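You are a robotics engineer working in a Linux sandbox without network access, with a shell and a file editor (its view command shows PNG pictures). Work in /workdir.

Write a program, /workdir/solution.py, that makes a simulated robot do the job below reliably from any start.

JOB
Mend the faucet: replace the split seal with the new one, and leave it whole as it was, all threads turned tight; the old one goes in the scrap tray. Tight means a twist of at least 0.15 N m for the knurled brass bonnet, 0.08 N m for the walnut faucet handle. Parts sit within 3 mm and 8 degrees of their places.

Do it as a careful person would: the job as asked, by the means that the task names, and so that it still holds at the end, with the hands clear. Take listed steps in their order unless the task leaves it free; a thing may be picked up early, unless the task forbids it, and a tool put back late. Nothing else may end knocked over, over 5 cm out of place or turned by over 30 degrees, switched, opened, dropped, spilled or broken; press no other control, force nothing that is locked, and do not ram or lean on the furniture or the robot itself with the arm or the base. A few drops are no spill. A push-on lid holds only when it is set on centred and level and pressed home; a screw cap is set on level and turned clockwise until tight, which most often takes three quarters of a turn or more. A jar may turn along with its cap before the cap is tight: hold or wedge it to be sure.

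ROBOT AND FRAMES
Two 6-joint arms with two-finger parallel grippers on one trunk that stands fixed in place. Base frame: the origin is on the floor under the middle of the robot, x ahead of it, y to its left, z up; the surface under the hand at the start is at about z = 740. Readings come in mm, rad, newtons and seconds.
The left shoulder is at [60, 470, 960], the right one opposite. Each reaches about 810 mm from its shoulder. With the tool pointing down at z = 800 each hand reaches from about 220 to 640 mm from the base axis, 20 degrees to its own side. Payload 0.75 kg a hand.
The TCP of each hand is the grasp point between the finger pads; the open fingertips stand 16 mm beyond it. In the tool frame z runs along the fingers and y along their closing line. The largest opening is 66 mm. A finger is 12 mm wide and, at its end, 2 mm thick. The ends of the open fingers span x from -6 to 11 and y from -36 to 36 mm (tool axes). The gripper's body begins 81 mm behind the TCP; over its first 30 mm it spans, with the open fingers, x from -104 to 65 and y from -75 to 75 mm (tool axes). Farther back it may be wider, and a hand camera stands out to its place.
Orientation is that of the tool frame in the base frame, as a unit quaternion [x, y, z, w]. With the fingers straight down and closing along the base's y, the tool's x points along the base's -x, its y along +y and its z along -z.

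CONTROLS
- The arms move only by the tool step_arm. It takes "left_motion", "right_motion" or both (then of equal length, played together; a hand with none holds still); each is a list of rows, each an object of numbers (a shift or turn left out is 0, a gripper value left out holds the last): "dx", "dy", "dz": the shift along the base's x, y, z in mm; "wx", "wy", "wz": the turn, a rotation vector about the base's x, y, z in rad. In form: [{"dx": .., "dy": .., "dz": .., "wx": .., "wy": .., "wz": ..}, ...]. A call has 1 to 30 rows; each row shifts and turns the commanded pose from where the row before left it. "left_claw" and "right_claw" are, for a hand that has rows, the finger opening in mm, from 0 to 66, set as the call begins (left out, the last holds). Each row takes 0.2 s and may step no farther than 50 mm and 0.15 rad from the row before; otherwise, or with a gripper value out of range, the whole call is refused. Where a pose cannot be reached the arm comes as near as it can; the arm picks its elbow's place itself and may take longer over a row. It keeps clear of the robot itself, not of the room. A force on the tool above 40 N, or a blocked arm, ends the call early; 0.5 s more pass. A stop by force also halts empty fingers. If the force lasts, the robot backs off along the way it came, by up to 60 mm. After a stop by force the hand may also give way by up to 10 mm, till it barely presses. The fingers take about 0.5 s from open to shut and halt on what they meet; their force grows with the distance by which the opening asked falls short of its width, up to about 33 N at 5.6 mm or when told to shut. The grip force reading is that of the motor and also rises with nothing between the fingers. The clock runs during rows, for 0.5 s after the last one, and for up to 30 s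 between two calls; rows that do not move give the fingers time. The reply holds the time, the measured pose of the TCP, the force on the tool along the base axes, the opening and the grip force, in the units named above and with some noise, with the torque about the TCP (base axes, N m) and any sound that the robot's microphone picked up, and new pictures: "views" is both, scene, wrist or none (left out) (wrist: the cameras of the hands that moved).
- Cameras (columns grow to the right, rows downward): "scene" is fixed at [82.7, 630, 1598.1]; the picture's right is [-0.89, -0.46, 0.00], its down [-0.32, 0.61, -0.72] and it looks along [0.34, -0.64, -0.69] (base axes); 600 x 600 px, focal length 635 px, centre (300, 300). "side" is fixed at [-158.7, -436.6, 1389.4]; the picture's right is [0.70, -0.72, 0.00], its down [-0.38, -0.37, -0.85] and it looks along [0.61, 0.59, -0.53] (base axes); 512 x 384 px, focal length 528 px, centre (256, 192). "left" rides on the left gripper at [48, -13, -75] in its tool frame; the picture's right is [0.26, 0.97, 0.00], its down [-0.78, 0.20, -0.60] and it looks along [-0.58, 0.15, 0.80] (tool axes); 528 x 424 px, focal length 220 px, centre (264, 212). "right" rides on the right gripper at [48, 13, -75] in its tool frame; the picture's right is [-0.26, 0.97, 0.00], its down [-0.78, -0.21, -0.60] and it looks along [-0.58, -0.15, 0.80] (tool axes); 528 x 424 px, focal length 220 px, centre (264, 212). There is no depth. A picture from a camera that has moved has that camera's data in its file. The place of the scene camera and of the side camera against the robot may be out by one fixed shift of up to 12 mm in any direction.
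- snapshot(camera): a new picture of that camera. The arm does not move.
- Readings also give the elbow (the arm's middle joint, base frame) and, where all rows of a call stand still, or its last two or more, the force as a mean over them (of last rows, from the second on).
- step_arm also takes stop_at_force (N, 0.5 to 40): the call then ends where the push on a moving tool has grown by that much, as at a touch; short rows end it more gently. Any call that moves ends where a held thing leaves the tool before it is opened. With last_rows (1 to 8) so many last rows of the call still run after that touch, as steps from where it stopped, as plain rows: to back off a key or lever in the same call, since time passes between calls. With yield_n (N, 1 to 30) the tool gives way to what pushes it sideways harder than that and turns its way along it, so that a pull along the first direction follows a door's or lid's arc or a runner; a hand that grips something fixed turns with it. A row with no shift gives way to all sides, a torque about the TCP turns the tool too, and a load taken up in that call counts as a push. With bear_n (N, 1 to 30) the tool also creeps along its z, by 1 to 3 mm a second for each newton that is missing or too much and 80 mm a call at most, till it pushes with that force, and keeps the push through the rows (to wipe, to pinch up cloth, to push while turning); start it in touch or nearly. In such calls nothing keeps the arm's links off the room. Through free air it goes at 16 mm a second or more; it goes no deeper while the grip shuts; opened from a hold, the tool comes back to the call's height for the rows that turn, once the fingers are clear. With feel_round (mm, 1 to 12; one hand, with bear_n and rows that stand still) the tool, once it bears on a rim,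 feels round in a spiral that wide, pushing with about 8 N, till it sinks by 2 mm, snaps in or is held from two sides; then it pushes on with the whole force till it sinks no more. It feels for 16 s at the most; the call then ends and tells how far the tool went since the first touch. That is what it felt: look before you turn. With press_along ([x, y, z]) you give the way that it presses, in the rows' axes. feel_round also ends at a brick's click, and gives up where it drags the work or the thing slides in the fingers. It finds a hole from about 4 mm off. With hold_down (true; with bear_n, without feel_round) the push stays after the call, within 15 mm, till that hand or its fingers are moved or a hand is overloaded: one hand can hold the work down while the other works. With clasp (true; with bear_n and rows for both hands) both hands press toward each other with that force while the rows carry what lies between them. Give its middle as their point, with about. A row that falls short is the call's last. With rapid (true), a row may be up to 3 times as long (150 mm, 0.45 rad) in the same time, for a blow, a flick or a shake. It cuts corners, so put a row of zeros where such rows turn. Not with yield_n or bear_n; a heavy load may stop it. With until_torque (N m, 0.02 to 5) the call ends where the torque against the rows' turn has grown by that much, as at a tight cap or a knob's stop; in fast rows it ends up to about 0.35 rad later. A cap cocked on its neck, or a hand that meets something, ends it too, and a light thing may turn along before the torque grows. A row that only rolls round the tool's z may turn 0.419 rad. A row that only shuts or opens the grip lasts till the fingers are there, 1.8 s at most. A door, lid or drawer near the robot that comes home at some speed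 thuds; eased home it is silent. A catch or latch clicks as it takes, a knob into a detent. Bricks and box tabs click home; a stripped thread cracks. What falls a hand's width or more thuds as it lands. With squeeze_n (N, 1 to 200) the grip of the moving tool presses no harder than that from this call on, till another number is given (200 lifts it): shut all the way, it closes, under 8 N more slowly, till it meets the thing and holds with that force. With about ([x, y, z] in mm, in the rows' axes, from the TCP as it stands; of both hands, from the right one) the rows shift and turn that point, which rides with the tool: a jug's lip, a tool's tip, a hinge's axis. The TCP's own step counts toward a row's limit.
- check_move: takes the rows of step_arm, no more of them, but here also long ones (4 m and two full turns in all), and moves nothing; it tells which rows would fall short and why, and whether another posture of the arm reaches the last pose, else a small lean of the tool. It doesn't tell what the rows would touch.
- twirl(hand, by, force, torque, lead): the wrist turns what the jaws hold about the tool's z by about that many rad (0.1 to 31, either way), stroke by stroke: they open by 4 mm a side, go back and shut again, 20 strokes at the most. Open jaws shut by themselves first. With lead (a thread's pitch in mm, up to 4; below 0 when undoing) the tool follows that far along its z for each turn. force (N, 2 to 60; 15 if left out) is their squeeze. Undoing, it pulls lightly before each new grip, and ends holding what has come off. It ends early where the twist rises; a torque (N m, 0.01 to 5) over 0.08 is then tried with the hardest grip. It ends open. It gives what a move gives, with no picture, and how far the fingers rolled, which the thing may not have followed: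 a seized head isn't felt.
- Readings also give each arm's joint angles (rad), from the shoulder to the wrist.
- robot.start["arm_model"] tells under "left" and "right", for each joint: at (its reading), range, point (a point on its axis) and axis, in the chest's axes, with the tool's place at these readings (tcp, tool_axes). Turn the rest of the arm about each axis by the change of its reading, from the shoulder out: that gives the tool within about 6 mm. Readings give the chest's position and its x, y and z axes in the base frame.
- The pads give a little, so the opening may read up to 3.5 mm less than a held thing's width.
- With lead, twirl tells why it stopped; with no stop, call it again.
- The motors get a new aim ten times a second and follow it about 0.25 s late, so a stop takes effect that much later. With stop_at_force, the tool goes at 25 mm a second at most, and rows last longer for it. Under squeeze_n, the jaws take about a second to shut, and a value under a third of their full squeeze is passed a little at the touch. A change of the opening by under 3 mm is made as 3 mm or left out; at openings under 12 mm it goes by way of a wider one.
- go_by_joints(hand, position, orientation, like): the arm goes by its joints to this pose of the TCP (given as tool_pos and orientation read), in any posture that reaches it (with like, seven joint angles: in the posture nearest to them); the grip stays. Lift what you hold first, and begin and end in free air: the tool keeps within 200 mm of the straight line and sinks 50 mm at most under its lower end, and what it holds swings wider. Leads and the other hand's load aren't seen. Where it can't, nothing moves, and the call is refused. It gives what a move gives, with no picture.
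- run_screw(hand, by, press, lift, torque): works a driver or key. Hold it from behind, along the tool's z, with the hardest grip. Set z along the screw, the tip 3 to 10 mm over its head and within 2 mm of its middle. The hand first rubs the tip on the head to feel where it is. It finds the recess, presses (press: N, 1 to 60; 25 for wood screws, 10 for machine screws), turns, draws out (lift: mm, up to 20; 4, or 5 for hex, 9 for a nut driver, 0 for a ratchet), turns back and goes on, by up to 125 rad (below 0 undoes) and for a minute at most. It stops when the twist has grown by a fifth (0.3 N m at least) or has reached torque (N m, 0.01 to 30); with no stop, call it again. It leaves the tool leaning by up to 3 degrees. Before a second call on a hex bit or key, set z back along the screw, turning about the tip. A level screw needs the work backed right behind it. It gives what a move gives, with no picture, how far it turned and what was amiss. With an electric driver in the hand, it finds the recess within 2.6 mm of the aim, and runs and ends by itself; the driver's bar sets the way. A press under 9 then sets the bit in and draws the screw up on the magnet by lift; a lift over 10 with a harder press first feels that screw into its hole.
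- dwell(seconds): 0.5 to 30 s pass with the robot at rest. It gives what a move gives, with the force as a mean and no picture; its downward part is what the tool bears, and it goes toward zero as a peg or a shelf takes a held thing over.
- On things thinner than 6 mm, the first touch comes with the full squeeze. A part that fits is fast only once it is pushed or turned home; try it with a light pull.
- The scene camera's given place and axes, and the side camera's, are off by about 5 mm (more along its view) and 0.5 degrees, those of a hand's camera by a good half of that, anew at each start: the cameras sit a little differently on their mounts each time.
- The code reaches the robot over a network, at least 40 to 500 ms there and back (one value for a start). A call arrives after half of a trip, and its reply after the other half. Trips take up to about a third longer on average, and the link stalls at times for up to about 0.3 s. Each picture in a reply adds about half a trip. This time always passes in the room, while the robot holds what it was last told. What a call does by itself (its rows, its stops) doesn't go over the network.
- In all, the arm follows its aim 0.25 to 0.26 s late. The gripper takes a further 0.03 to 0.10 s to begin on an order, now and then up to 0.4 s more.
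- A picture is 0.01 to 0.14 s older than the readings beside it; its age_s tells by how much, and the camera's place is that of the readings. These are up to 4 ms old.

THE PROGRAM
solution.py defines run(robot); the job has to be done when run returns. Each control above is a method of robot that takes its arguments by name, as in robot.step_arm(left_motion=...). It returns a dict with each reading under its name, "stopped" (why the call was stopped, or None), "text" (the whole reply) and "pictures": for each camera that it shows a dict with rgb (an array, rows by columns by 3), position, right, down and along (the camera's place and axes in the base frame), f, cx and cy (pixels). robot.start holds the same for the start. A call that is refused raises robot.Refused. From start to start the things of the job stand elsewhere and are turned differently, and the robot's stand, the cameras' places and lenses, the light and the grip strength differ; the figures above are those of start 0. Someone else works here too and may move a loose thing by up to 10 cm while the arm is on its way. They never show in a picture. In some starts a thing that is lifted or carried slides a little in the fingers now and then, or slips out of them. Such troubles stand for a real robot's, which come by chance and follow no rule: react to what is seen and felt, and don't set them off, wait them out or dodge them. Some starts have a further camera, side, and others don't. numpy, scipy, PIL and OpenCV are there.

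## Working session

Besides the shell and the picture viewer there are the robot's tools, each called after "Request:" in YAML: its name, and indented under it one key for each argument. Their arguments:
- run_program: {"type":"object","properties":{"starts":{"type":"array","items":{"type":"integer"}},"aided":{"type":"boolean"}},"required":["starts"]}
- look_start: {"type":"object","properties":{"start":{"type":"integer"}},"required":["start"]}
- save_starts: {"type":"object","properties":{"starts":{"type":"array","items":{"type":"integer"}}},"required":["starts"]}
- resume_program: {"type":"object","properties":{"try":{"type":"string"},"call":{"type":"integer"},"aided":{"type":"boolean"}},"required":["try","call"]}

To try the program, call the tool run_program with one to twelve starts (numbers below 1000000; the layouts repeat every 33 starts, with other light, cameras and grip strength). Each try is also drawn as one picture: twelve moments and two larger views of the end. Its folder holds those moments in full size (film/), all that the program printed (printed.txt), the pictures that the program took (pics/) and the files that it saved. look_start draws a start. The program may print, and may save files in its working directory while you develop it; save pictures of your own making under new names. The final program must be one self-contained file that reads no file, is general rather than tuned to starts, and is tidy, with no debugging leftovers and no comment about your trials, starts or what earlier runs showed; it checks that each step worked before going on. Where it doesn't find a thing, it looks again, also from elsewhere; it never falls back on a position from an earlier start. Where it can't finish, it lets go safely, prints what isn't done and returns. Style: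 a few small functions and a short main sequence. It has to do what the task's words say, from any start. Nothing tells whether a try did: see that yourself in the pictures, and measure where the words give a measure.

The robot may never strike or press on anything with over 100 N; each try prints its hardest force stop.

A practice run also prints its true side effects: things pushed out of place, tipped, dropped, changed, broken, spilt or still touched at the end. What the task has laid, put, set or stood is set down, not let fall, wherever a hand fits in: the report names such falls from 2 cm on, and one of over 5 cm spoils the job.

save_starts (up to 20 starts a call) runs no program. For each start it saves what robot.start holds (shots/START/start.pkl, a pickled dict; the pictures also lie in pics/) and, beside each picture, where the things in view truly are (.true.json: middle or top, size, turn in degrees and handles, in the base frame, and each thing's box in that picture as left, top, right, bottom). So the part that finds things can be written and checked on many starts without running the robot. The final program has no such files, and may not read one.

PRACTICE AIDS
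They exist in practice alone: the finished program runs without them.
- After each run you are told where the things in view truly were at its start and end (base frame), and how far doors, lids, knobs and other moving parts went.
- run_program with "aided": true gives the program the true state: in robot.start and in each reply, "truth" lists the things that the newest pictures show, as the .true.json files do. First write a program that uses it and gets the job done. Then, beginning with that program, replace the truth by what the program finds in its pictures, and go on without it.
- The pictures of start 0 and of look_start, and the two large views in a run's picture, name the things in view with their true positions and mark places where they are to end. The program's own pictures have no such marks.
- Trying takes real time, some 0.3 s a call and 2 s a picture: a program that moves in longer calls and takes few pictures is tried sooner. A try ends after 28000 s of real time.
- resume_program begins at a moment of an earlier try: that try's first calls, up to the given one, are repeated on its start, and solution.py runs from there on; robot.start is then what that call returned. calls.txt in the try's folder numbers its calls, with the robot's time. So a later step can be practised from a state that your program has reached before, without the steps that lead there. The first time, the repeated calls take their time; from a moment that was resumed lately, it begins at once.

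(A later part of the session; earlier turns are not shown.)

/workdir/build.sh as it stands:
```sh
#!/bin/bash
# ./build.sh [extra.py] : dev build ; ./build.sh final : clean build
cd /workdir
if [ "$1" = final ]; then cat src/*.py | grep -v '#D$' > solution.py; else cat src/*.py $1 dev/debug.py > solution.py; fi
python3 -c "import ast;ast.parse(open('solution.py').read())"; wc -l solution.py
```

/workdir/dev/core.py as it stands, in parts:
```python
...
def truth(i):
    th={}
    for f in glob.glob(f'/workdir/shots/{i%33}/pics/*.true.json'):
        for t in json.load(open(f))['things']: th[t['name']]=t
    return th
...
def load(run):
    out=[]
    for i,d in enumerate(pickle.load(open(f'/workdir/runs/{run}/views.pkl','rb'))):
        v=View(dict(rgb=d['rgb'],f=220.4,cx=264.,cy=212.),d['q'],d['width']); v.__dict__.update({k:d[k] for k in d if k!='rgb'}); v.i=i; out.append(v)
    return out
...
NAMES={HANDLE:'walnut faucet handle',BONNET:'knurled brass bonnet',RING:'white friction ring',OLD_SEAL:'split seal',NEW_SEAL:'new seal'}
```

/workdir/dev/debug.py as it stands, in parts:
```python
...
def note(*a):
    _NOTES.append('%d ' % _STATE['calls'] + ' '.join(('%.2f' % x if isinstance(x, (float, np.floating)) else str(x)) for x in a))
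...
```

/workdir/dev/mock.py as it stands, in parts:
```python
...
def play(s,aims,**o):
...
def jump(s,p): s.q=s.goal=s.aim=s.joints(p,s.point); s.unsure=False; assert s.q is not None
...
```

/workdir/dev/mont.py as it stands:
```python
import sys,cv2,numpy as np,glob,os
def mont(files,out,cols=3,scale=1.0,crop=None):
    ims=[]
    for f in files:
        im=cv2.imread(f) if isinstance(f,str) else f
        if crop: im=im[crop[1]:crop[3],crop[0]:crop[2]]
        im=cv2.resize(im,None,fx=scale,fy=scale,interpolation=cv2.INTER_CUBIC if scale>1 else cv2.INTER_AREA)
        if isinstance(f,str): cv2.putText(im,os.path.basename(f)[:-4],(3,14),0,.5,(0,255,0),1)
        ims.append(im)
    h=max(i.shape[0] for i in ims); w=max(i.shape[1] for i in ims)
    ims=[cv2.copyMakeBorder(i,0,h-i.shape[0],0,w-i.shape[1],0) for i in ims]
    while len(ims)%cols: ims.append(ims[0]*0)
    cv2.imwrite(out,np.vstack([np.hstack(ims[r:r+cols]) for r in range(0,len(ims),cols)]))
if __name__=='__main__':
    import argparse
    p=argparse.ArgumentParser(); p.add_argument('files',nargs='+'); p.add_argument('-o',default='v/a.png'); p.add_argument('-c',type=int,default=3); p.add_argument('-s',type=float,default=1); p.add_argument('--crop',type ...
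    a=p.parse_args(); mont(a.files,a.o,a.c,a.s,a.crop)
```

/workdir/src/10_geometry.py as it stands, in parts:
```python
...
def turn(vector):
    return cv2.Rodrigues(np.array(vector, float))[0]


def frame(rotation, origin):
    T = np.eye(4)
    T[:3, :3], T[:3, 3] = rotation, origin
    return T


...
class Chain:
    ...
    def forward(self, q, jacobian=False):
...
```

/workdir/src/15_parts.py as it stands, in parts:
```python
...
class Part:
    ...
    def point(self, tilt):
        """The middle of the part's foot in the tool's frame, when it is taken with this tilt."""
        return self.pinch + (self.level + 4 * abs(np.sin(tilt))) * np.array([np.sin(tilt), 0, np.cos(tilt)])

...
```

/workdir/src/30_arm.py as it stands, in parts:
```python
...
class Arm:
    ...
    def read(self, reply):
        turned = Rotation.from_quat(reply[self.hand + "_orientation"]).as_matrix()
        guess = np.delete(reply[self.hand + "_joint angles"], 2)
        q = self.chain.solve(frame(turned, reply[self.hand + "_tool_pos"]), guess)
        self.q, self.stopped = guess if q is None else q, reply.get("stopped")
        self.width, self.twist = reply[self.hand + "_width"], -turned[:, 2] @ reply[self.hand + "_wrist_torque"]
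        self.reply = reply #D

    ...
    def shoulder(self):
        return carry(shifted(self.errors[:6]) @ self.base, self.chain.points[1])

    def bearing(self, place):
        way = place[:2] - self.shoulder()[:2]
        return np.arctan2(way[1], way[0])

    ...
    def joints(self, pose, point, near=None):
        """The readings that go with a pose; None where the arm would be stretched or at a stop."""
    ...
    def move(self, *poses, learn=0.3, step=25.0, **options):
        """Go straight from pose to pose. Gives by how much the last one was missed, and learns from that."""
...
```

View /workdir/runs/018_start0/film.png

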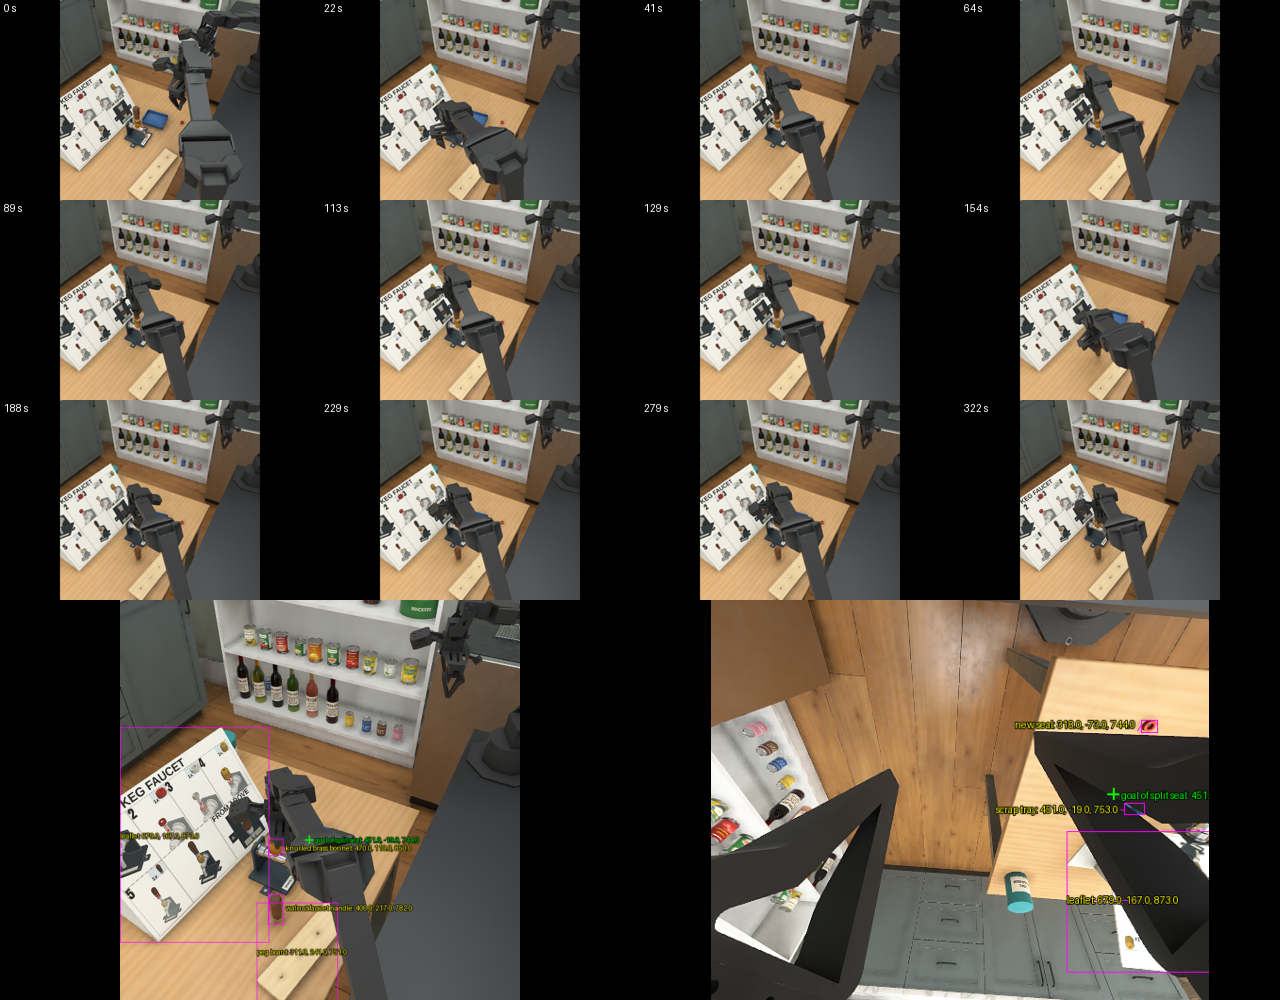

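```bash
cd /workdir && python3 dev/mont.py runs/018_start0/pics/1{46,48,51,53}_left.png -c 2 -s 2.2 --crop 130 110 410 330
```

```text
(no output)
```

View /workdir/v/a.png

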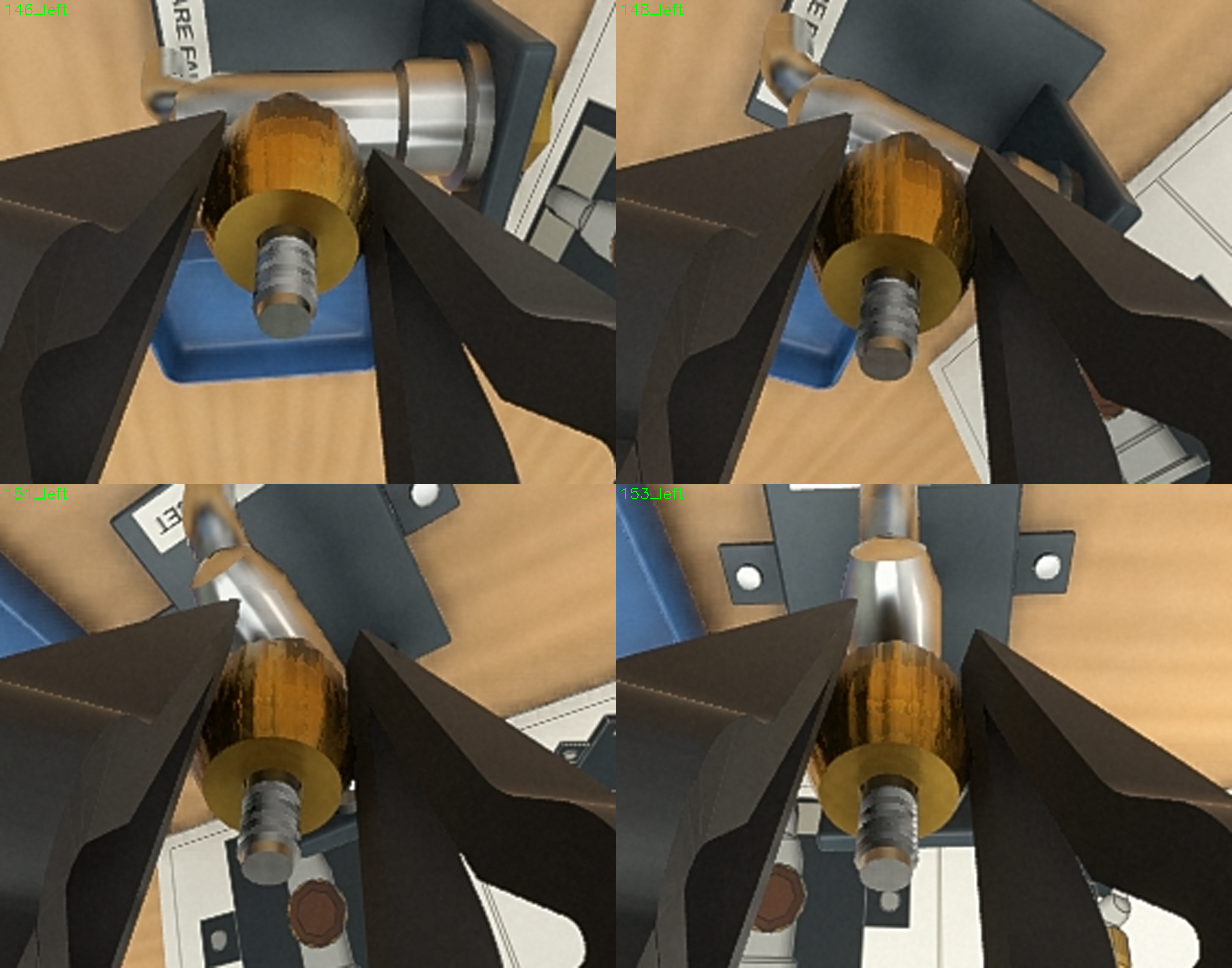

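```bash
cd /workdir && cat > solution.py <<'EOF'
import numpy as np
np.set_printoptions(precision=2,suppress=True,linewidth=200)
def run(robot):
    def show(t,r):
        b=[x for x in r.get('truth') or [] if 'bonnet' in x['name']]
        print(t,np.array(r['left_tool_pos']),'roll %.2f'%r['left_joint angles'][6],'F',np.array(r['left_ft_force']),'T',np.array(r['left_wrist_torque']),'w',r['left_width'],r['stopped'] or '',[(x['centre'][:2],x['yaw'],x['foot_top_z'][0]) for x in b])
    show('start',robot.start)
    for i in range(26):
        r=robot.step_arm(left_motion=[dict(dz=3),{}],views='wrist' if i%4==3 else 'none'); show(i,r)
        if r['stopped']: break
EOF
```

```text
(no output)
```

Request:
resume_program:
  try: "017_start0"
  call: 113
  aided: true

```text
start 0: the program ran to its end; ended at 333 s after 26 calls; force stops 0; side effects: kt bonnet is still touched; picture: runs/019_start0/film.png
truly, at the start (base frame, mm): new seal middle [318.0, -73.0, 744.0], turned 6.0 degrees; knurled brass bonnet middle [470.0, 110.0, 845.0], turned -90.0 degrees; walnut faucet handle middle [470.0, 110.0, 908.0], turned -90.0 degrees; scrap top [451.0, -19.0, 744.0], turned 6.0 degrees; peg board middle [311.0, 241.0, 751.0], turned -100.0 degrees; scrap tray middle [451.0, -19.0, 753.0], turned 6.0 degrees
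truly, at the end (base frame, mm): new seal middle [318.0, -73.0, 744.0], turned 6.0 degrees; white friction ring middle [470.0, 110.0, 853.0], turned -86.0 degrees; knurled brass bonnet middle [469.0, 111.0, 908.0], turned -77.0 degrees; walnut faucet handle middle [406.0, 217.0, 782.0], turned -137.0 degrees; split seal middle [470.0, 110.0, 845.0], turned -88.0 degrees; scrap top [451.0, -19.0, 744.0], turned 6.0 degrees; scrap tray middle [451.0, -19.0, 753.0], turned 6.0 degrees; leaflet middle [679.0, 167.0, 873.0], turned -95.0 degrees; peg board middle [311.0, 241.0, 751.0], turned -100.0 degrees
-0.16 -0.26  0.02] w 31.0  [([469.0, 111.0], -77.0, 838.0)]
5 [471.1 114.  861.2] roll -1.53 F [ 0.8 -1.5 -6.7] T [-0.12 -0.23 -0.01] w 31.0  [([469.0, 111.0], -77.0, 838.0)]
6 [471.  114.  862.2] roll -1.53 F [ 2.2 -1.  -8.9] T [-0.11 -0.16 -0.01] w 31.0  [([469.0, 111.0], -77.0, 839.0)]
7 [471.  114.  864.4] roll -1.53 F [ 1.5 -0.8 -8.4] T [-0.1  -0.23 -0.01] w 31.0  [([469.0, 111.0], -77.0, 841.0)]
8 [470.8 113.7 866.7] roll -1.53 F [ 3.4 -1.3 -9.6] T [-0.23 -0.15  0.02] w 31.0  [([469.0, 111.0], -77.0, 843.0)]
9 [470.8 113.8 868.2] roll -1.53 F [ 4.4 -3.2 -9.3] T [-0.19 -0.17  0.03] w 31.0  [([469.0, 111.0], -77.0, 845.0)]
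10 [471.  113.6 871.7] roll -1.53 F [ 1.3 -1.1 -8.3] T [-0.2  -0.22 -0.01] w 31.0  [([469.0, 111.0], -77.0, 848.0)]
11 [470.9 113.6 871.8] roll -1.53 F [  6.1  -5.2 -10.5] T [-0.15 -0.22 -0.02] w 31.0  [([469.0, 111.0], -77.0, 848.0)]
12 [471.1 113.7 873.3] roll -1.53 F [  6.9  -5.8 -11.4] T [-0.21 -0.21  0.03] w 31.0  [([469.0, 111.0], -77.0, 850.0)]
13 [470.8 113.7 876.1] roll -1.53 F [ 10.   -8.9 -11.2] T [-0.18 -0.15  0.01] w 31.0  [([469.0, 111.0], -77.0, 853.0)]
14 [469.4 115.1 881.7] roll -1.53 F [ 2.7 -1.  -7.9] T [-0.23 -0.22  0.02] w 31.0  [([467.0, 112.0], -77.0, 858.0)]
15 [469.  115.7 883. ] roll -1.53 F [ 4.3 -2.8 -8.1] T [-0.22 -0.22 -0.02] w 31.0  [([467.0, 113.0], -77.0, 859.0)]
16 [470.1 114.6 888.3] roll -1.53 F [ 1.9 -1.7 -7.3] T [-0.24 -0.25 -0.02] w 31.0  [([468.0, 112.0], -77.0, 865.0)]
17 [469.8 115.1 889.9] roll -1.53 F [ 4.6 -3.8 -8.4] T [-0.26 -0.24  0.  ] w 31.0  [([467.0, 112.0], -77.0, 866.0)]
18 [469.5 114.8 892.5] roll -1.53 F [ 4.3 -3.9 -7.9] T [-0.24 -0.24 -0.03] w 31.0  [([467.0, 112.0], -77.0, 869.0)]
19 [469.8 115.  894.9] roll -1.53 F [ 3.6 -2.9 -7. ] T [-0.22 -0.25 -0.02] w 31.0  [([467.0, 112.0], -77.0, 871.0)]
20 [470.4 114.4 898.7] roll -1.53 F [ 5.9 -4.3 -6.3] T [-0.17 -0.16  0.  ] w 31.0  [([468.0, 111.0], -77.0, 875.0)]
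21 [470.  114.6 901.6] roll -1.53 F [ 4.8 -3.6 -7.4] T [-0.25 -0.23  0.  ] w 31.0  [([468.0, 112.0], -77.0, 878.0)]
22 [470.  114.7 904.1] roll -1.53 F [ 4.3 -3.5 -7.4] T [-0.26 -0.26  0.03] w 31.0  [([468.0, 112.0], -77.0, 880.0)]
23 [470.6 114.1 909.7] roll -1.53 F [ 2.4 -1.8 -7.6] T [-0.24 -0.2  -0.03] w 31.0  [([468.0, 111.0], -77.0, 886.0)]
24 [470.8 113.8 912.5] roll -1.53 F [ 1.3 -0.5 -7.6] T [-0.24 -0.24  0.01] w 31.0  [([469.0, 111.0], -77.0, 889.0)]
25 [471.  113.7 915.8] roll -1.53 F [ 2.  -1.  -7.4] T [-0.24 -0.21 -0.02] w 31.0  [([469.0, 111.0], -77.0, 892.0)]
```

```bash
cd /workdir; awk '/## put friction ring/{c++} c==1' runs/017_start16/notes.txt | cut -c1-150 | grep -v 'view\|plate\|errors'; awk '/## take split seal/{c++} c==1' runs/017_start6/notes.txt | cut -c1-150 | grep -v 'view\|plate\|errors'; awk '/## put new seal/{c++} c==1' runs/017_start6/notes.txt | cut -c1-150 | grep -v 'view\|plate\|errors' | head -32
```

```text
335 ## put friction ring t=735
336 move l [  0.   0. 158.   0.   0.] miss [-2.6 -2.3  2.5] way 011000 dq [ 6.3 -0.5 -7.7  0.7 10.9 19.6] Fz 3.80 tw 0.04 w 18.40
337 hold friction ring stay 0.61 [ 1.3 -0.1  0.9] lean 0.64 at [  3.4   1.3 156.3] truly [  4.   1. 156.]
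337 hold friction ring moved 0.61 [1.1 0.  0.7] lean 2.89 at [  3.4   1.5 156.1] truly [  4.   1. 156.]
338 move l [  0.   0. 146.   0.   0.] miss [-0.1  1.  -0. ] way 111000 dq [-1.6  3.3 -5.7  0.2  9.7 20.4] Fz 4.50 tw -0.01 w 18.40
339 move l [  0.   0. 146.   0.   0.] miss [0.2 0.2 2.3] way 111000 dq [-1.1  0.3 -8.3  0.8 10.9 20.7] Fz 1.20 tw 0.03 w 18.40
340 move l [  0.   0. 146.   0.   0.] miss [ 0.2 -0.1  0.5] way 111000 dq [-0.9 -0.7 -0.4  1.3 -0.4 20.9] Fz 3.00 tw 0.02 w 18.40
340 approach 3 [ 0.2 -0.1  0.5] lead [ -6.4 -28.4 -17.9  -2.2  -6.9 -15.6] [-2.2 -7.1  0.8  0.4  3.3  5.7]
341 hold friction ring stay 0.59 [ 0.8 -0.1  1.7] lean -0.20 at [  0.3  -0.6 147.5] truly [  1.  -1. 146.]
341 hold friction ring moved 0.59 [0.8 0.1 1.5] lean 1.93 at [  0.5  -0.5 147.3] truly [  1.  -1. 146.]
342 move l [  0.    0.  140.7   0.    0. ] miss [ 0.2  0.  -2.1] way 111000 dq [-0.8  4.7 -1.1  0.8 -0.8 21. ] Fz 4.40 tw 0.08 w 18.40
343 move l [  0.    0.  135.9   0.    0. ] miss [-0.   0.3 -4.3] way 111000 dq [-0.4  7.8  1.2 -0.4 -3.5 21.6] Fz 8.20 tw 0.05 w 18.40
343 WIGGLE
344 move l [  0.    0.  135.9   0.    0. ] miss [ 0.2 -0.5 -3.6] way 101100 dq [ -0.2  12.8 -10.1   1.    6.4  12.4] Fz 2.70 tw 0.03 w 18.40
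346 move l [  0.    0.  144.3   0.    0. ] miss [ 0.  -0.1 -2.2] way 100110 dq [-1.1  4.   0.5  2.7 -2.3 15.9] Fz -6.80 tw 0.01 w 18.40
347 move l [  0.    0.  149.2   0.    0. ] miss [-0.5  0.4 -1.4] way 100110 dq [-0.8 -0.9  6.5  1.9 -5.3 16.6] Fz -5.20 tw 0.03 w 18.40
348 move l [  0.   0. 154.   0.   0.] miss [ 0.9 -0.8  1.9] way 100110 dq [-0.6 -3.7 -0.1  1.  -4.2 17.1] Fz -8.00 tw 0.07 w 18.40
349 hold friction ring stay 0.57 [ 1.  -0.1 -0.2] lean 0.66 at [ -0.    0.2 152. ] truly [  1.   0. 151.] tilt 2
349 hold friction ring moved 0.59 [ 0.9 -0.  -0.8] lean 4.31 at [ -0.    0.4 151.4] truly [  1.   0. 151.] tilt 2
349 TROUBLE the friction ring does not go down the stem truly [  1.   0. 151.] tilt 2
149 ## take split seal t=338
149 stance 0 1.60
150 claw 37.40 200 w 37.40 0.10
151 move l [  0.   0. 145.   0.   0.] miss [ 1.2 -0.  -0.1] way 011101 dq [ -3.8  -6.4  11.4   5.1 -15.8 -16.5] Fz 4.80 tw -0.04 w 37.40
152 on stem split seal [51.7 50.1 48.5 34.6 35.4 34.5] [-0.4 -0.6 99.7] truly [  0.   0. 100.]
153 move l [  0.   0. 100.   0.   0.] miss [-0.5 -0.3 -0.3] way 111101 dq [  0.7 -10.   19.    1.  -21.5 -16.3] Fz 4.30 tw -0.03 w 37.40
153 approach 1 [-0.5 -0.3 -0.3] lead [ -3.9 -26.1 -12.9  -3.6  -8.4 -11.1] [-3.3  2.4 -2.8  1.3 -3.2  6.8]
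155 claw 0 8 w 20.60 8.50
156 move l [  0.    0.  100.9   0.   -0. ] miss [ 1.4 -0.6  5.3] way 110111 dq [ -2.  -14.9   8.4   1.6  -9.9 -19. ] Fz -4.40 tw 0.01 w 20.60
156 WIGGLE
157 move l [  0.    0.  100.9   0.   -0. ] miss [0.5 0.7 4.6] way 101000 dq [ -2.1 -19.9  19.8   1.6 -16.1 -14.2] Fz -4.60 tw 0.18 w 20.60
157 TROUBLE the split seal sticks on the stem truly [  0.   0. 100.]
158 claw 38 200 w 37.70 0.10
159 move l [  0.    0.  130.9  -0.   -0. ] miss [-1.6  1.9  2.3] way 100010 dq [ -1.1 -24.7  36.1   3.2 -26.1   0.9] Fz -7.20 tw 0.01 w 37.70
263 ## put new seal t=541
264 move l [  0.   0. 158.   0.  -0.] miss [-4.6 -1.4  3.4] way 011000 dq [  7.1 -23.5  30.    4.  -22.    2.5] Fz 2.60 tw 0.06 w 16.80
265 hold new seal stay 0.58 [ 1.9  0.  -1.5] lean -0.10 at [  5.6   0.2 153.1] truly [  6.   1. 155.] tilt 1
265 hold new seal moved 0.64 [ 4.2  0.5 -4.8] lean -4.52 at [  7.3  -1.3 149.7] truly [  6.   1. 155.] tilt 1
266 move l [  0.   0. 146.   0.  -0.] miss [-0.5 -0.6  2. ] way 111000 dq [ -1.9 -15.3  20.    8.3 -20.9  -3.3] Fz 2.90 tw -0.04 w 16.80
267 move l [  0.   0. 146.   0.  -0.] miss [-0.7  0.3 -4.2] way 111000 dq [ -1.6 -14.5  39.7   5.4 -42.2  -0.9] Fz 2.10 tw -0.02 w 16.80
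268 move l [  0.   0. 146.   0.  -0.] miss [ 0.7 -0.7  3. ] way 111000 dq [ -2.3 -15.   16.1   4.8 -19.8   1.2] Fz 4.00 tw -0.05 w 16.80
269 move l [  0.   0. 146.   0.  -0.] miss [ 1.  -0.7  1.5] way 111000 dq [ -2.3 -14.9  20.6   3.8 -26.3   0. ] Fz 2.60 tw -0.01 w 16.80
270 move l [  0.   0. 146.   0.  -0.] miss [-1.8  1.5 -1.8] way 111000 dq [ -1.4 -19.1  39.9   5.6 -33.2   1.4] Fz -0.20 tw 0.01 w 16.80
270 approach 5 [-1.8  1.5 -1.8] lead [ -2.9 -30.4  -7.3  -2.   -1.9  -7. ] [ 0.5 -6.3  2.1  0.6 -5.2  6.1]
271 hold new seal stay 0.59 [ 1.8  0.1 -1.2] lean -0.02 at [  2.7  -2.7 146.5] truly [  3.  -2. 148.] tilt 1
271 hold new seal moved 0.64 [ 3.7  0.5 -4.3] lean -3.28 at [  4.2  -3.9 143.4] truly [  3.  -2. 148.] tilt 1
272 move l [  0.    0.  142.9   0.   -0. ] miss [0.3 0.8 0.5] way 111000 dq [ -4.1 -16.1  26.5   6.6 -25.7  -2.7] Fz 3.70 tw 0.02 w 16.80
273 move l [  0.    0.  137.9   0.   -0. ] miss [ 0.   0.7 -1.3] way 111000 dq [ -3.9 -12.9  27.2   7.6 -27.9  -3.4] Fz 8.80 tw 0.01 w 16.80
274 move l [  0.    0.  132.9   0.   -0. ] miss [ 0.6  0.5 -3. ] way 111000 dq [ -5.   -7.8  23.9   8.7 -27.9  -3.9] Fz 4.70 tw 0.02 w 18.00
275 move l [  0.    0.  127.9   0.   -0. ] miss [ 0.8 -0.1 -3.9] way 111000 dq [ -3.6  -5.   22.    6.1 -29.7  -4.5] Fz 6.50 tw 0.03 w 18.60
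275 WIGGLE
276 move l [  0.    0.  127.9   0.   -0. ] miss [ 1.   0.3 -2.3] way 101000 dq [ -2.5 -11.3  27.6   1.5 -33.4  -4.9] Fz 0.70 tw 0.06 w 18.60
277 move l [  0.    0.  122.9   0.   -0. ] miss [ 0.9 -0.3 -3.3] way 111000 dq [ -2.5  -5.   20.    3.6 -28.3  -0.2] Fz 6.00 tw -0.01 w 18.60
278 move l [  0.    0.  117.9   0.   -0. ] miss [ 0.7 -0.2 -6.8] way 111000 dq [ -2.4  -2.2  26.9   3.7 -38.2  -2. ] Fz 10.30 tw 0.00 w 18.60
278 WIGGLE
279 move l [  0.    0.  117.9   0.   -0. ] miss [ 0.9 -0.1 -0.1] way 101000 dq [ -2.1 -11.9  21.5   2.  -26.6  -2.3] Fz -4.30 tw 0.06 w 18.60
280 move l [  0.   0. 113.   0.  -0.] miss [ 0.6 -0.2 -4.6] way 111000 dq [ -2.3  -8.1  30.    3.9 -39.8  -0.2] Fz 6.30 tw -0.01 w 18.60
280 WIGGLE
281 move l [  0.   0. 113.   0.  -0.] miss [ 0.7 -0.  -0.1] way 101000 dq [ -1.7 -10.2  18.5   1.4 -22.6  -2.6] Fz -2.10 tw 0.07 w 18.60
282 move l [  0.   0. 108.   0.  -0.] miss [ 0.6 -0.5 -1.7] way 111000 dq [ -1.9  -4.   13.1   3.6 -19.8  -1.6] Fz 3.90 tw 0.02 w 18.60
283 move l [  0.   0. 103.   0.  -0.] miss [ 0.4 -0.4 -0.5] way 111000 dq [ -2.4 -10.4  20.4   5.5 -26.1  -1.5] Fz 3.80 tw 0.03 w 18.60
284 move l [ 0.  0. 98.  0. -0.] miss [ 0.5 -0.1 -2.8] way 111000 dq [ -2.7  -9.7  27.2   4.7 -35.4  -1.6] Fz 7.20 tw 0.04 w 18.60
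285 claw 37.40 200 w 37.70 0.00
286 move l [ -0.   0. 146.   0.  -0.] miss [0.  0.6 1.1] way 100010 dq [ -4.2 -13.4  19.7   8.4 -18.1  -3. ] Fz -6.60 tw -0.06 w 37.70
286 ## on new seal t=581
287 on stem new seal [55.2 57.1 54.  39.1 38.8 34.1] [ -0.3  -0.6 102.6] truly [  0.   0. 100.]
```

```bash
cd /workdir && cat > dev/an12.py <<'EOF'
from core import *
import re
class R:
    def __init__(s,i): s.start=pickle.load(open(f'/workdir/shots/{i}/start.pkl','rb'))
for i in (0,4,6,7,12,14,16,23):
    th=truth(i); F0=np.array([*th[NAMES[HANDLE]]['centre'][:2],740]); a=Arm(R(i),'left'); a.base=frame(np.eye(3),-F0)
    el=lambda p,pt:(lambda q: None if q is None else round(q[2],2))(a.joints(p,pt))
    print(i,F0[:2],'radial %.0f'%norm(a.shoulder()[:2]),'elbow handle',el((0,0,130,0,0),HANDLE.point(0)),'ring top',el((0,0,146,0,0),RING.point(0)),'ring',el((0,0,109,0,0),RING.point(0)))
    L=open(f'runs/017_start{i}/notes.txt').read().split('\n')
    for k,l in enumerate(L):
        m=re.match(r'\d+ approach (\d+)',l)
        if m:
            n=int(m[1]); ms=[re.search(r'miss \[(.*?)\]',x)[1].split() for x in L[k-n:k]]
            pose=re.search(r'\[(.*?)\]',L[k-1])[1].split()
            print('   ',L[k-1].split()[2],' '.join(pose),'|',' ; '.join(' '.join(x) for x in ms))
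EOF
python3 dev/an12.py; sed -n 1,200p dev/e9.py | head -50
```

```text
0 [470. 110.] radial 546 elbow handle 0.82 ring top 0.91 ring 0.98
4 [470.  60.] radial 580 elbow handle None ring top None ring 0.61
6 [370.  60.] radial 514 elbow handle 1.09 ring top 1.16 ring 1.22
    l 0. 0. 112.7 0. 0. | -2. 2.3 1.1 ; -0.9 -2.2 1.8 ; 0.9 -0.7 1. ; 1.6 -0.1 -0.3 ; -0.1 0.3 0.8
    l 0. 0. 100. 0. 0. | -0.5 -0.3 -0.3
    l 0. 0. 100. 0. 0. | -1.5 -1.4 1. ; -0.3 -0.6 -0.2 ; -1.3 0.3 0.1 ; 0.8 0.1 1. ; 0.6 -0.8 -2.4
    r -86.2 -106.6 0. -1.8 0.1 | 1.6 -0.1 1.6 ; -1.6 -1.2 -0.8 ; 0.8 0.2 -1.
    r -91.6 -165.8 0. -0.4 0.2 | -0.2 -0.9 -0.
    l -107. -97.5 0. 0.7 0. | -0.5 -1.8 2. ; 1.7 0.7 -2. ; 0. 0.7 1.
    l 0. 0. 146. 0. -0. | -0.5 -0.6 2. ; -0.7 0.3 -4.2 ; 0.7 -0.7 3. ; 1. -0.7 1.5 ; -1.8 1.5 -1.8
    l 0. 0. 100. 0. 0. | -1.6 1.1 -3.2 ; 0.2 0.1 -0.4
    l 0. 0. 146. 0. -0. | -2.1 -2.2 1.2 ; 0.1 -1.4 2.7 ; 0.4 -0.1 -0.2
    l -149.5 82. 0. -2.1 0. | -0.1 1. -3.2 ; -1. -0.8 -0.5 ; 0.6 2. -0.4 ; -1.6 -2.1 0.7 ; 0.6 -0.1 1.6
    l 0. 0. 146. 0. -0. | -0.4 0.7 -0.8 ; -0.3 -0. -0.6
    l 0. 0. 112.1 0. 0. | -0.2 0.9 1. ; -0.1 -2.1 -0.1 ; -0.7 0.6 -0.7 ; -0.7 -1. 0.4 ; 1.6 -0.2 1.2
    l 0. 0. 146. 0. -0. | -2.6 -0.4 -1.5 ; -1. 0.3 2.9 ; 0.2 0.1 1.9 ; -0.1 0.9 -2.5 ; 1. -0.2 3.6
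    l 0. 0. 112.1 0. 0. | -0.5 -1.1 -1.8 ; 0.2 0.1 -1.8 ; -0.5 -0.1 -0.1
    l 0. 0. 146. 0. -0. | -2.3 -0.7 0.7 ; 1.2 0.8 1.8 ; 1.2 -0.4 -3.1 ; -0.5 -0.4 0.3 ; -1. -1. 0.4
    l 0. 0. 113. 0. 0. | -1.1 -0.6 2.2 ; -1.5 0.2 -1.2 ; 0.8 0. 0.9 ; -0.4 -1.8 -1. ; 1.2 1.3 -0.3
    l 0. 0. 146. 0. -0. | -2. 0. -0.7 ; -0.8 1.6 0.6 ; -0.4 -0.5 0.8 ; 1.2 -0.3 0.2 ; -0.3 -1.1 1.9
    l 0. 0. 113.1 0. 0. | 0.2 -0.9 -2. ; -0.4 -1.4 -1.4 ; -1.2 1.4 -0.3 ; -1.1 -0.3 0.6 ; 1.1 -0.4 0.3
    l 0. 0. 146. 0. -0. | -1.7 1.6 -1.7 ; -0.1 -0.4 0.5
    l 0. 0. 112.9 0. 0. | 1.5 -0.4 2.2 ; -1.7 -0.5 -2.8 ; 0.3 0.1 0.8
    l 0. 0. 146. 0. -0. | -1.1 -0.5 1.1 ; -2.7 0. -3. ; 0.7 -0.2 5.9 ; 0.3 -2.2 -1.3 ; -0.7 1.8 -4.4
7 [420. 110.] radial 509 elbow handle 1.12 ring top 1.19 ring 1.25
12 [420.  10.] radial 584 elbow handle None ring top None ring 0.53
14 [470. 160.] radial 514 elbow handle 1.09 ring top 1.16 ring 1.22
16 [420. 110.] radial 509 elbow handle 1.12 ring top 1.19 ring 1.25
    l 0. 0. 109. 0. 0. | -0.9 -0.8 -0. ; -1. -2. 2.1 ; -0.4 1.4 -0.6 ; -0. -0.1 0.6
    l 0. 0. 100. 0. 0. | -0.5 -1.8 -0.9 ; 0.1 -0.1 1.4 ; 0.3 -0.9 0.8 ; -0.3 0.5 -2.6 ; -0.1 0. -0.5
    r -54.8 -99.5 0. 0.7 0.1 | 0.1 -0.2 0.7
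    l 37.6 -89.1 0. 1. 0.4 | 1.1 -1. 0.6 ; 0.8 -0.7 0.7 ; -1.1 -0.3 0.6 ; -0.2 0.8 -0.2
    l 15.1 106.3 0. 0. 0. | -0.4 -0. -2.4 ; -0.6 -1.4 0.2 ; 1.3 1.1 -0.7 ; 0.6 0.8 0.9 ; -0.3 -0.8 1.
    l 0. 0. 146. 0. 0. | 0.1 -0.1 1.4 ; 0.8 0.3 2. ; -1.4 0.3 -1.1 ; -0.4 -0. 0.
    l 0. 0. 100. 0. 0. | -0.3 -0.2 -2.1 ; -1. -0.3 0.1 ; -0.4 -1.2 0.6 ; 0.1 -0.2 1.
    l 0. 0. 100. 0. 0. | -0.1 0.2 -1.4 ; 0.3 -0.2 1.3 ; -0.4 0.5 -2. ; -0.7 -0.1 1.1 ; 0.3 -0.7 0.5
    l 0. 0. 146. 0. 0. | -0.7 -1.2 -0.4 ; -0.5 -0.5 1.4 ; -0.4 -0.2 -0.
    l -145. -88.1 0. 0. 0. | -0.7 -0.2 -2.2 ; -0.4 -0.3 0.1
    l 0. 0. 146. 0. 0. | -0.1 1. -0. ; 0.2 0.2 2.3 ; 0.2 -0.1 0.5
    l 0. 0. 146. 0. 0. | 0.7 -1.3 0.6 ; -0.8 -0. -1.3 ; 0.7 1.1 0.4 ; -0.3 -0. 0.6
    l -142.8 93. 0. -1.4 0. | -0.8 1.9 -2.3 ; -2.1 0.8 -0.7 ; 0.2 -0.5 -0.5
    l 0. 0. 123. 0. -0. | -0.8 -0.7 2.1 ; 0.2 -0.7 2. ; -0.9 -0.1 -0.1 ; 0.8 1.2 -0. ; 0.4 0.5 -0.4
23 [370.  60.] radial 514 elbow handle 1.09 ring top 1.16 ring 1.22
    l 0. 0. 109. 0. 0. | -1.1 -0.4 -1.1 ; 1.8 -1. 1.7 ; -1.8 -0.2 -0.9 ; 0.8 0.7 1. ; -0.3 -0.8 -0.2
def run(robot):
    a=Arm(robot,'left'); out=[]
    a.jump([400,100,280,0,0]); a.jump([300,30,150,0,0]); q0=a.aim.copy(); T0=a.chain.forward(q0)
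    def rec(tag,d): out.append((tag,d,(np.delete(a.reply['left_joint angles'],2)-q0)*1e3,a.reply['left_tool_pos']-T0[:3,3],a.reply['time_s'],a.reply['left_wrist_torque']))
    def go(d,tag=None):
        q=q0+np.array(d)*1e-3; T=a.chain.forward(q)
        a.read(robot.go_by_joints(hand='left', position=T[:3, 3].tolist(), like=np.insert(q, 2, 0).tolist(), orientation=Rotation.from_matrix(T[:3, :3]).as_quat().tolist()))
        if tag: rec(tag,d)
    go(-40)
    for k in range(-10,11): go(k,'up')
    for k in range(10,-11,-1): go(k,'down')
    for k in range(6): go(-40); go(0,'rep')
    for k in range(8): go(-40); go(k,'from-')
    for k in range(8): go(40); go(k,'from+')
    print(a.reply['text'][:300])
    _pk.dump(out,open('out.pkl','wb'))
```

```bash
cd /workdir && cat > dev/e10.py <<'EOF'
def run(robot):
    a=Arm(robot,'left'); a.jump([300,100,300,0,0]); P=np.array([340,60,235,0,0.]); a.jump(P+20*UP); a.move(P)
    G=a.joints(P,a.point); down=np.array([1,1,1,0,0,0])
    def by(q):
        T=a.chain.forward(q); t=a.reply['time_s']
        a.read(robot.go_by_joints(hand='left', position=T[:3, 3].tolist(), like=np.insert(q, 2, 0).tolist(), orientation=Rotation.from_matrix(T[:3, :3]).as_quat().tolist())); a.aim=q
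    def aims(p,frm):
        g=a.joints(p,a.point); w=(g>a.joints(frm,a.point)).astype(int); return g+np.choose(w,USUAL_LEAD)
    aside=np.r_[turn([0,0,a.bearing(P)])@[2.5,3,12],0,0]
    hi,lo=aims(P+aside,P),aims(P,P+aside)
    def v1(): a.move(P+aside,P+4*UP,P,learn=0,step=8)
    def v2(): by(hi); by(lo)
    def v3(): a.play([hi]*2); a.play([lo]*2)
    def v4(): a.play([hi]*2); a.play(list(np.linspace(hi,lo,15))+[lo])
    def v5(): by(hi); a.play([lo]*2)
    def v6(): a.play([hi]*2); by(lo)
    def v7(): a.play([hi]*2); a.play([lo+(hi-lo)*.12]*2); by(lo)
    for v in (v1,v2,v3,v4,v5,v6,v7):
        out=[]; t=a.reply['time_s']
        for k in range(9):
            a.goal=G; v(); out.append(np.r_[(P-a.pose())[:3]@turn([0,0,a.bearing(P)]),(G-a.q)*1e3])
        out=np.array(out[1:]); print(v.__name__,'%.1fs'%((a.reply['time_s']-t)/9),'mean',out.mean(0),'sd',np.array2string(out.std(0),precision=2)); note(v.__name__,'\n',out)
    print(a.reply['text'][:200])
EOF
./build.sh dev/e10.py
```

```text
1270 solution.py
```

Request:
run_program:
  starts: [6,16]

```text
start 6: the program ran to its end; ended at 156 s after 129 calls; force stops 0; side effects: none; picture: runs/020_start6/film.png
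truly, at the start (base frame, mm): new seal middle [278.0, -106.0, 744.0], turned -47.0 degrees; knurled brass bonnet middle [370.0, 60.0, 845.0], turned -90.0 degrees; walnut faucet handle middle [370.0, 60.0, 908.0], turned -90.0 degrees; scrap top [385.0, -91.0, 744.0], turned 134.0 degrees; peg board middle [313.0, 290.0, 751.0], turned -118.0 degrees; scrap tray middle [385.0, -91.0, 753.0], turned 134.0 degrees
truly, at the end (base frame, mm): new seal middle [278.0, -106.0, 744.0], turned -47.0 degrees; knurled brass bonnet middle [370.0, 60.0, 845.0], turned -90.0 degrees; walnut faucet handle middle [370.0, 60.0, 908.0], turned -90.0 degrees; scrap top [385.0, -91.0, 744.0], turned 134.0 degrees; scrap tray middle [385.0, -91.0, 753.0], turned 134.0 degrees; leaflet middle [630.0, 57.0, 873.0], turned -90.0 degrees; peg board middle [313.0, 290.0, 751.0], turned -118.0 degrees
v1 1.8s mean [ -1.   -0.2   2.1   1.4 -10.3  10.   -2.3  -6.2  -3.6] sd [0.64 0.5  0.64 0.74 2.15 4.5  1.   2.64 1.61]
v2 1.8s mean [-0.7 -1.3  1.   1.1 -6.2  6.9  3.4 -3.9  0.1] sd [0.1  0.27 0.24 0.77 2.13 2.85 0.83 3.37 2.17]
v3 2.0s mean [-0.3 -1.   1.2  0.2 -3.3  1.6  4.  -0.4 -1.6] sd [0.43 0.71 0.44 1.68 2.07 3.53 1.41 1.75 1.53]
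v4 4.8s mean [ -2.2  -3.   -1.1   1.9 -11.   21.8   9.4 -12.4   0. ] sd [ 1.04  1.07  0.93  1.27  5.38 11.44  3.83  7.43  1.79]
v5 1.9s mean [-0.2 -1.   0.9  0.1 -2.4  0.8  4.4 -0.2 -0.6] sd [0.45 0.31 0.45 0.79 2.77 4.98 0.9  3.34 1.42]
v6 1.9s mean [-0.9 -1.1  1.   1.1 -8.1 10.2  2.5 -6.4 -1. ] sd [0.14 0.37 0.21 0.94 1.88 2.89 1.14 2.94 0.94]
v7 2.8s mean [-0.6 -1.3  0.8  1.3 -5.1  5.9  3.1 -3.5  0.9] sd [0.22 0.57 0.35 1.47 2.21 3.3  1.1  3.81 0.96]
time_s: 155.8
left_tool_pos: [344.2, 57.4, 990.0]
left_orientation: [0.467, 0.884, 0.001, 0.002]
left_ft_force: [12.5, -17.8, 4.0]
left_wrist_torque: [0.33, 0.13, -0.03]
left_width: 66.1
left_grasp_fo
cpu 1 s, 0 views

start 16: the program ran to its end; ended at 189 s after 129 calls; force stops 0; side effects: none; picture: runs/020_start16/film.png
truly, at the start (base frame, mm): new seal middle [458.0, 21.0, 744.0], turned 120.0 degrees; knurled brass bonnet middle [420.0, 110.0, 845.0], turned -90.0 degrees; walnut faucet handle middle [420.0, 110.0, 908.0], turned -90.0 degrees; scrap top [394.0, -97.0, 744.0], turned -93.0 degrees; scrap tray middle [394.0, -97.0, 753.0], turned -93.0 degrees; peg board middle [397.0, 339.0, 751.0], turned -108.0 degrees; leaflet middle [629.0, 138.0, 873.0], turned -88.0 degrees
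truly, at the end (base frame, mm): new seal middle [458.0, 21.0, 744.0], turned 120.0 degrees; knurled brass bonnet middle [420.0, 110.0, 845.0], turned -90.0 degrees; walnut faucet handle middle [420.0, 110.0, 908.0], turned -90.0 degrees; scrap top [394.0, -97.0, 744.0], turned -93.0 degrees; scrap tray middle [394.0, -97.0, 753.0], turned -93.0 degrees; leaflet middle [629.0, 138.0, 873.0], turned -88.0 degrees; peg board middle [397.0, 339.0, 751.0], turned -108.0 degrees
v1 2.1s mean [-0.9 -1.   3.6  3.3 -7.8  1.  -2.8  2.6 -3.9] sd [0.24 0.36 0.47 1.12 2.53 5.01 1.17 4.7  1.1 ]
v2 2.3s mean [-0.8 -1.4  1.   2.1 -5.8  6.1  1.5 -2.8 -0. ] sd [0.13 0.64 0.32 1.86 2.05 3.93 1.78 4.16 1.61]
v3 2.5s mean [-0.5 -1.3  1.5  1.8 -2.7 -0.5  2.   2.7  1. ] sd [0.5  0.47 0.26 1.29 3.81 6.05 1.6  4.78 1.36]
v4 5.3s mean [ -2.1  -3.6  -1.3   4.4 -10.1  21.2   6.6 -12.    0.6] sd [0.53 1.18 0.82 2.   3.19 7.72 1.98 6.01 1.94]
v5 2.4s mean [-0.5 -1.4  1.2  1.7 -3.   1.   2.4  1.3 -0.3] sd [0.49 0.51 0.22 1.5  1.98 3.25 1.52 2.08 1.6 ]
v6 2.3s mean [-0.9 -1.4  1.2  1.6 -6.9  7.6  2.6 -3.8  0.7] sd [0.14 0.72 0.3  1.93 2.02 4.02 1.5  3.94 1.91]
v7 3.5s mean [-1.  -1.5  1.3  2.6 -5.7  5.   0.9 -1.   2.2] sd [0.2  0.72 0.26 1.92 2.14 4.12 1.5  3.73 1.34]
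time_s: 188.7
left_tool_pos: [344.5, 57.2, 990.0]
left_orientation: [0.466, 0.885, 0.0, -0.001]
left_ft_force: [12.5, -18.1, 3.5]
left_wrist_torque: [0.27, 0.12, 0.01]
left_width: 66.0
left_grasp_forc
cpu 1 s, 0 views
```

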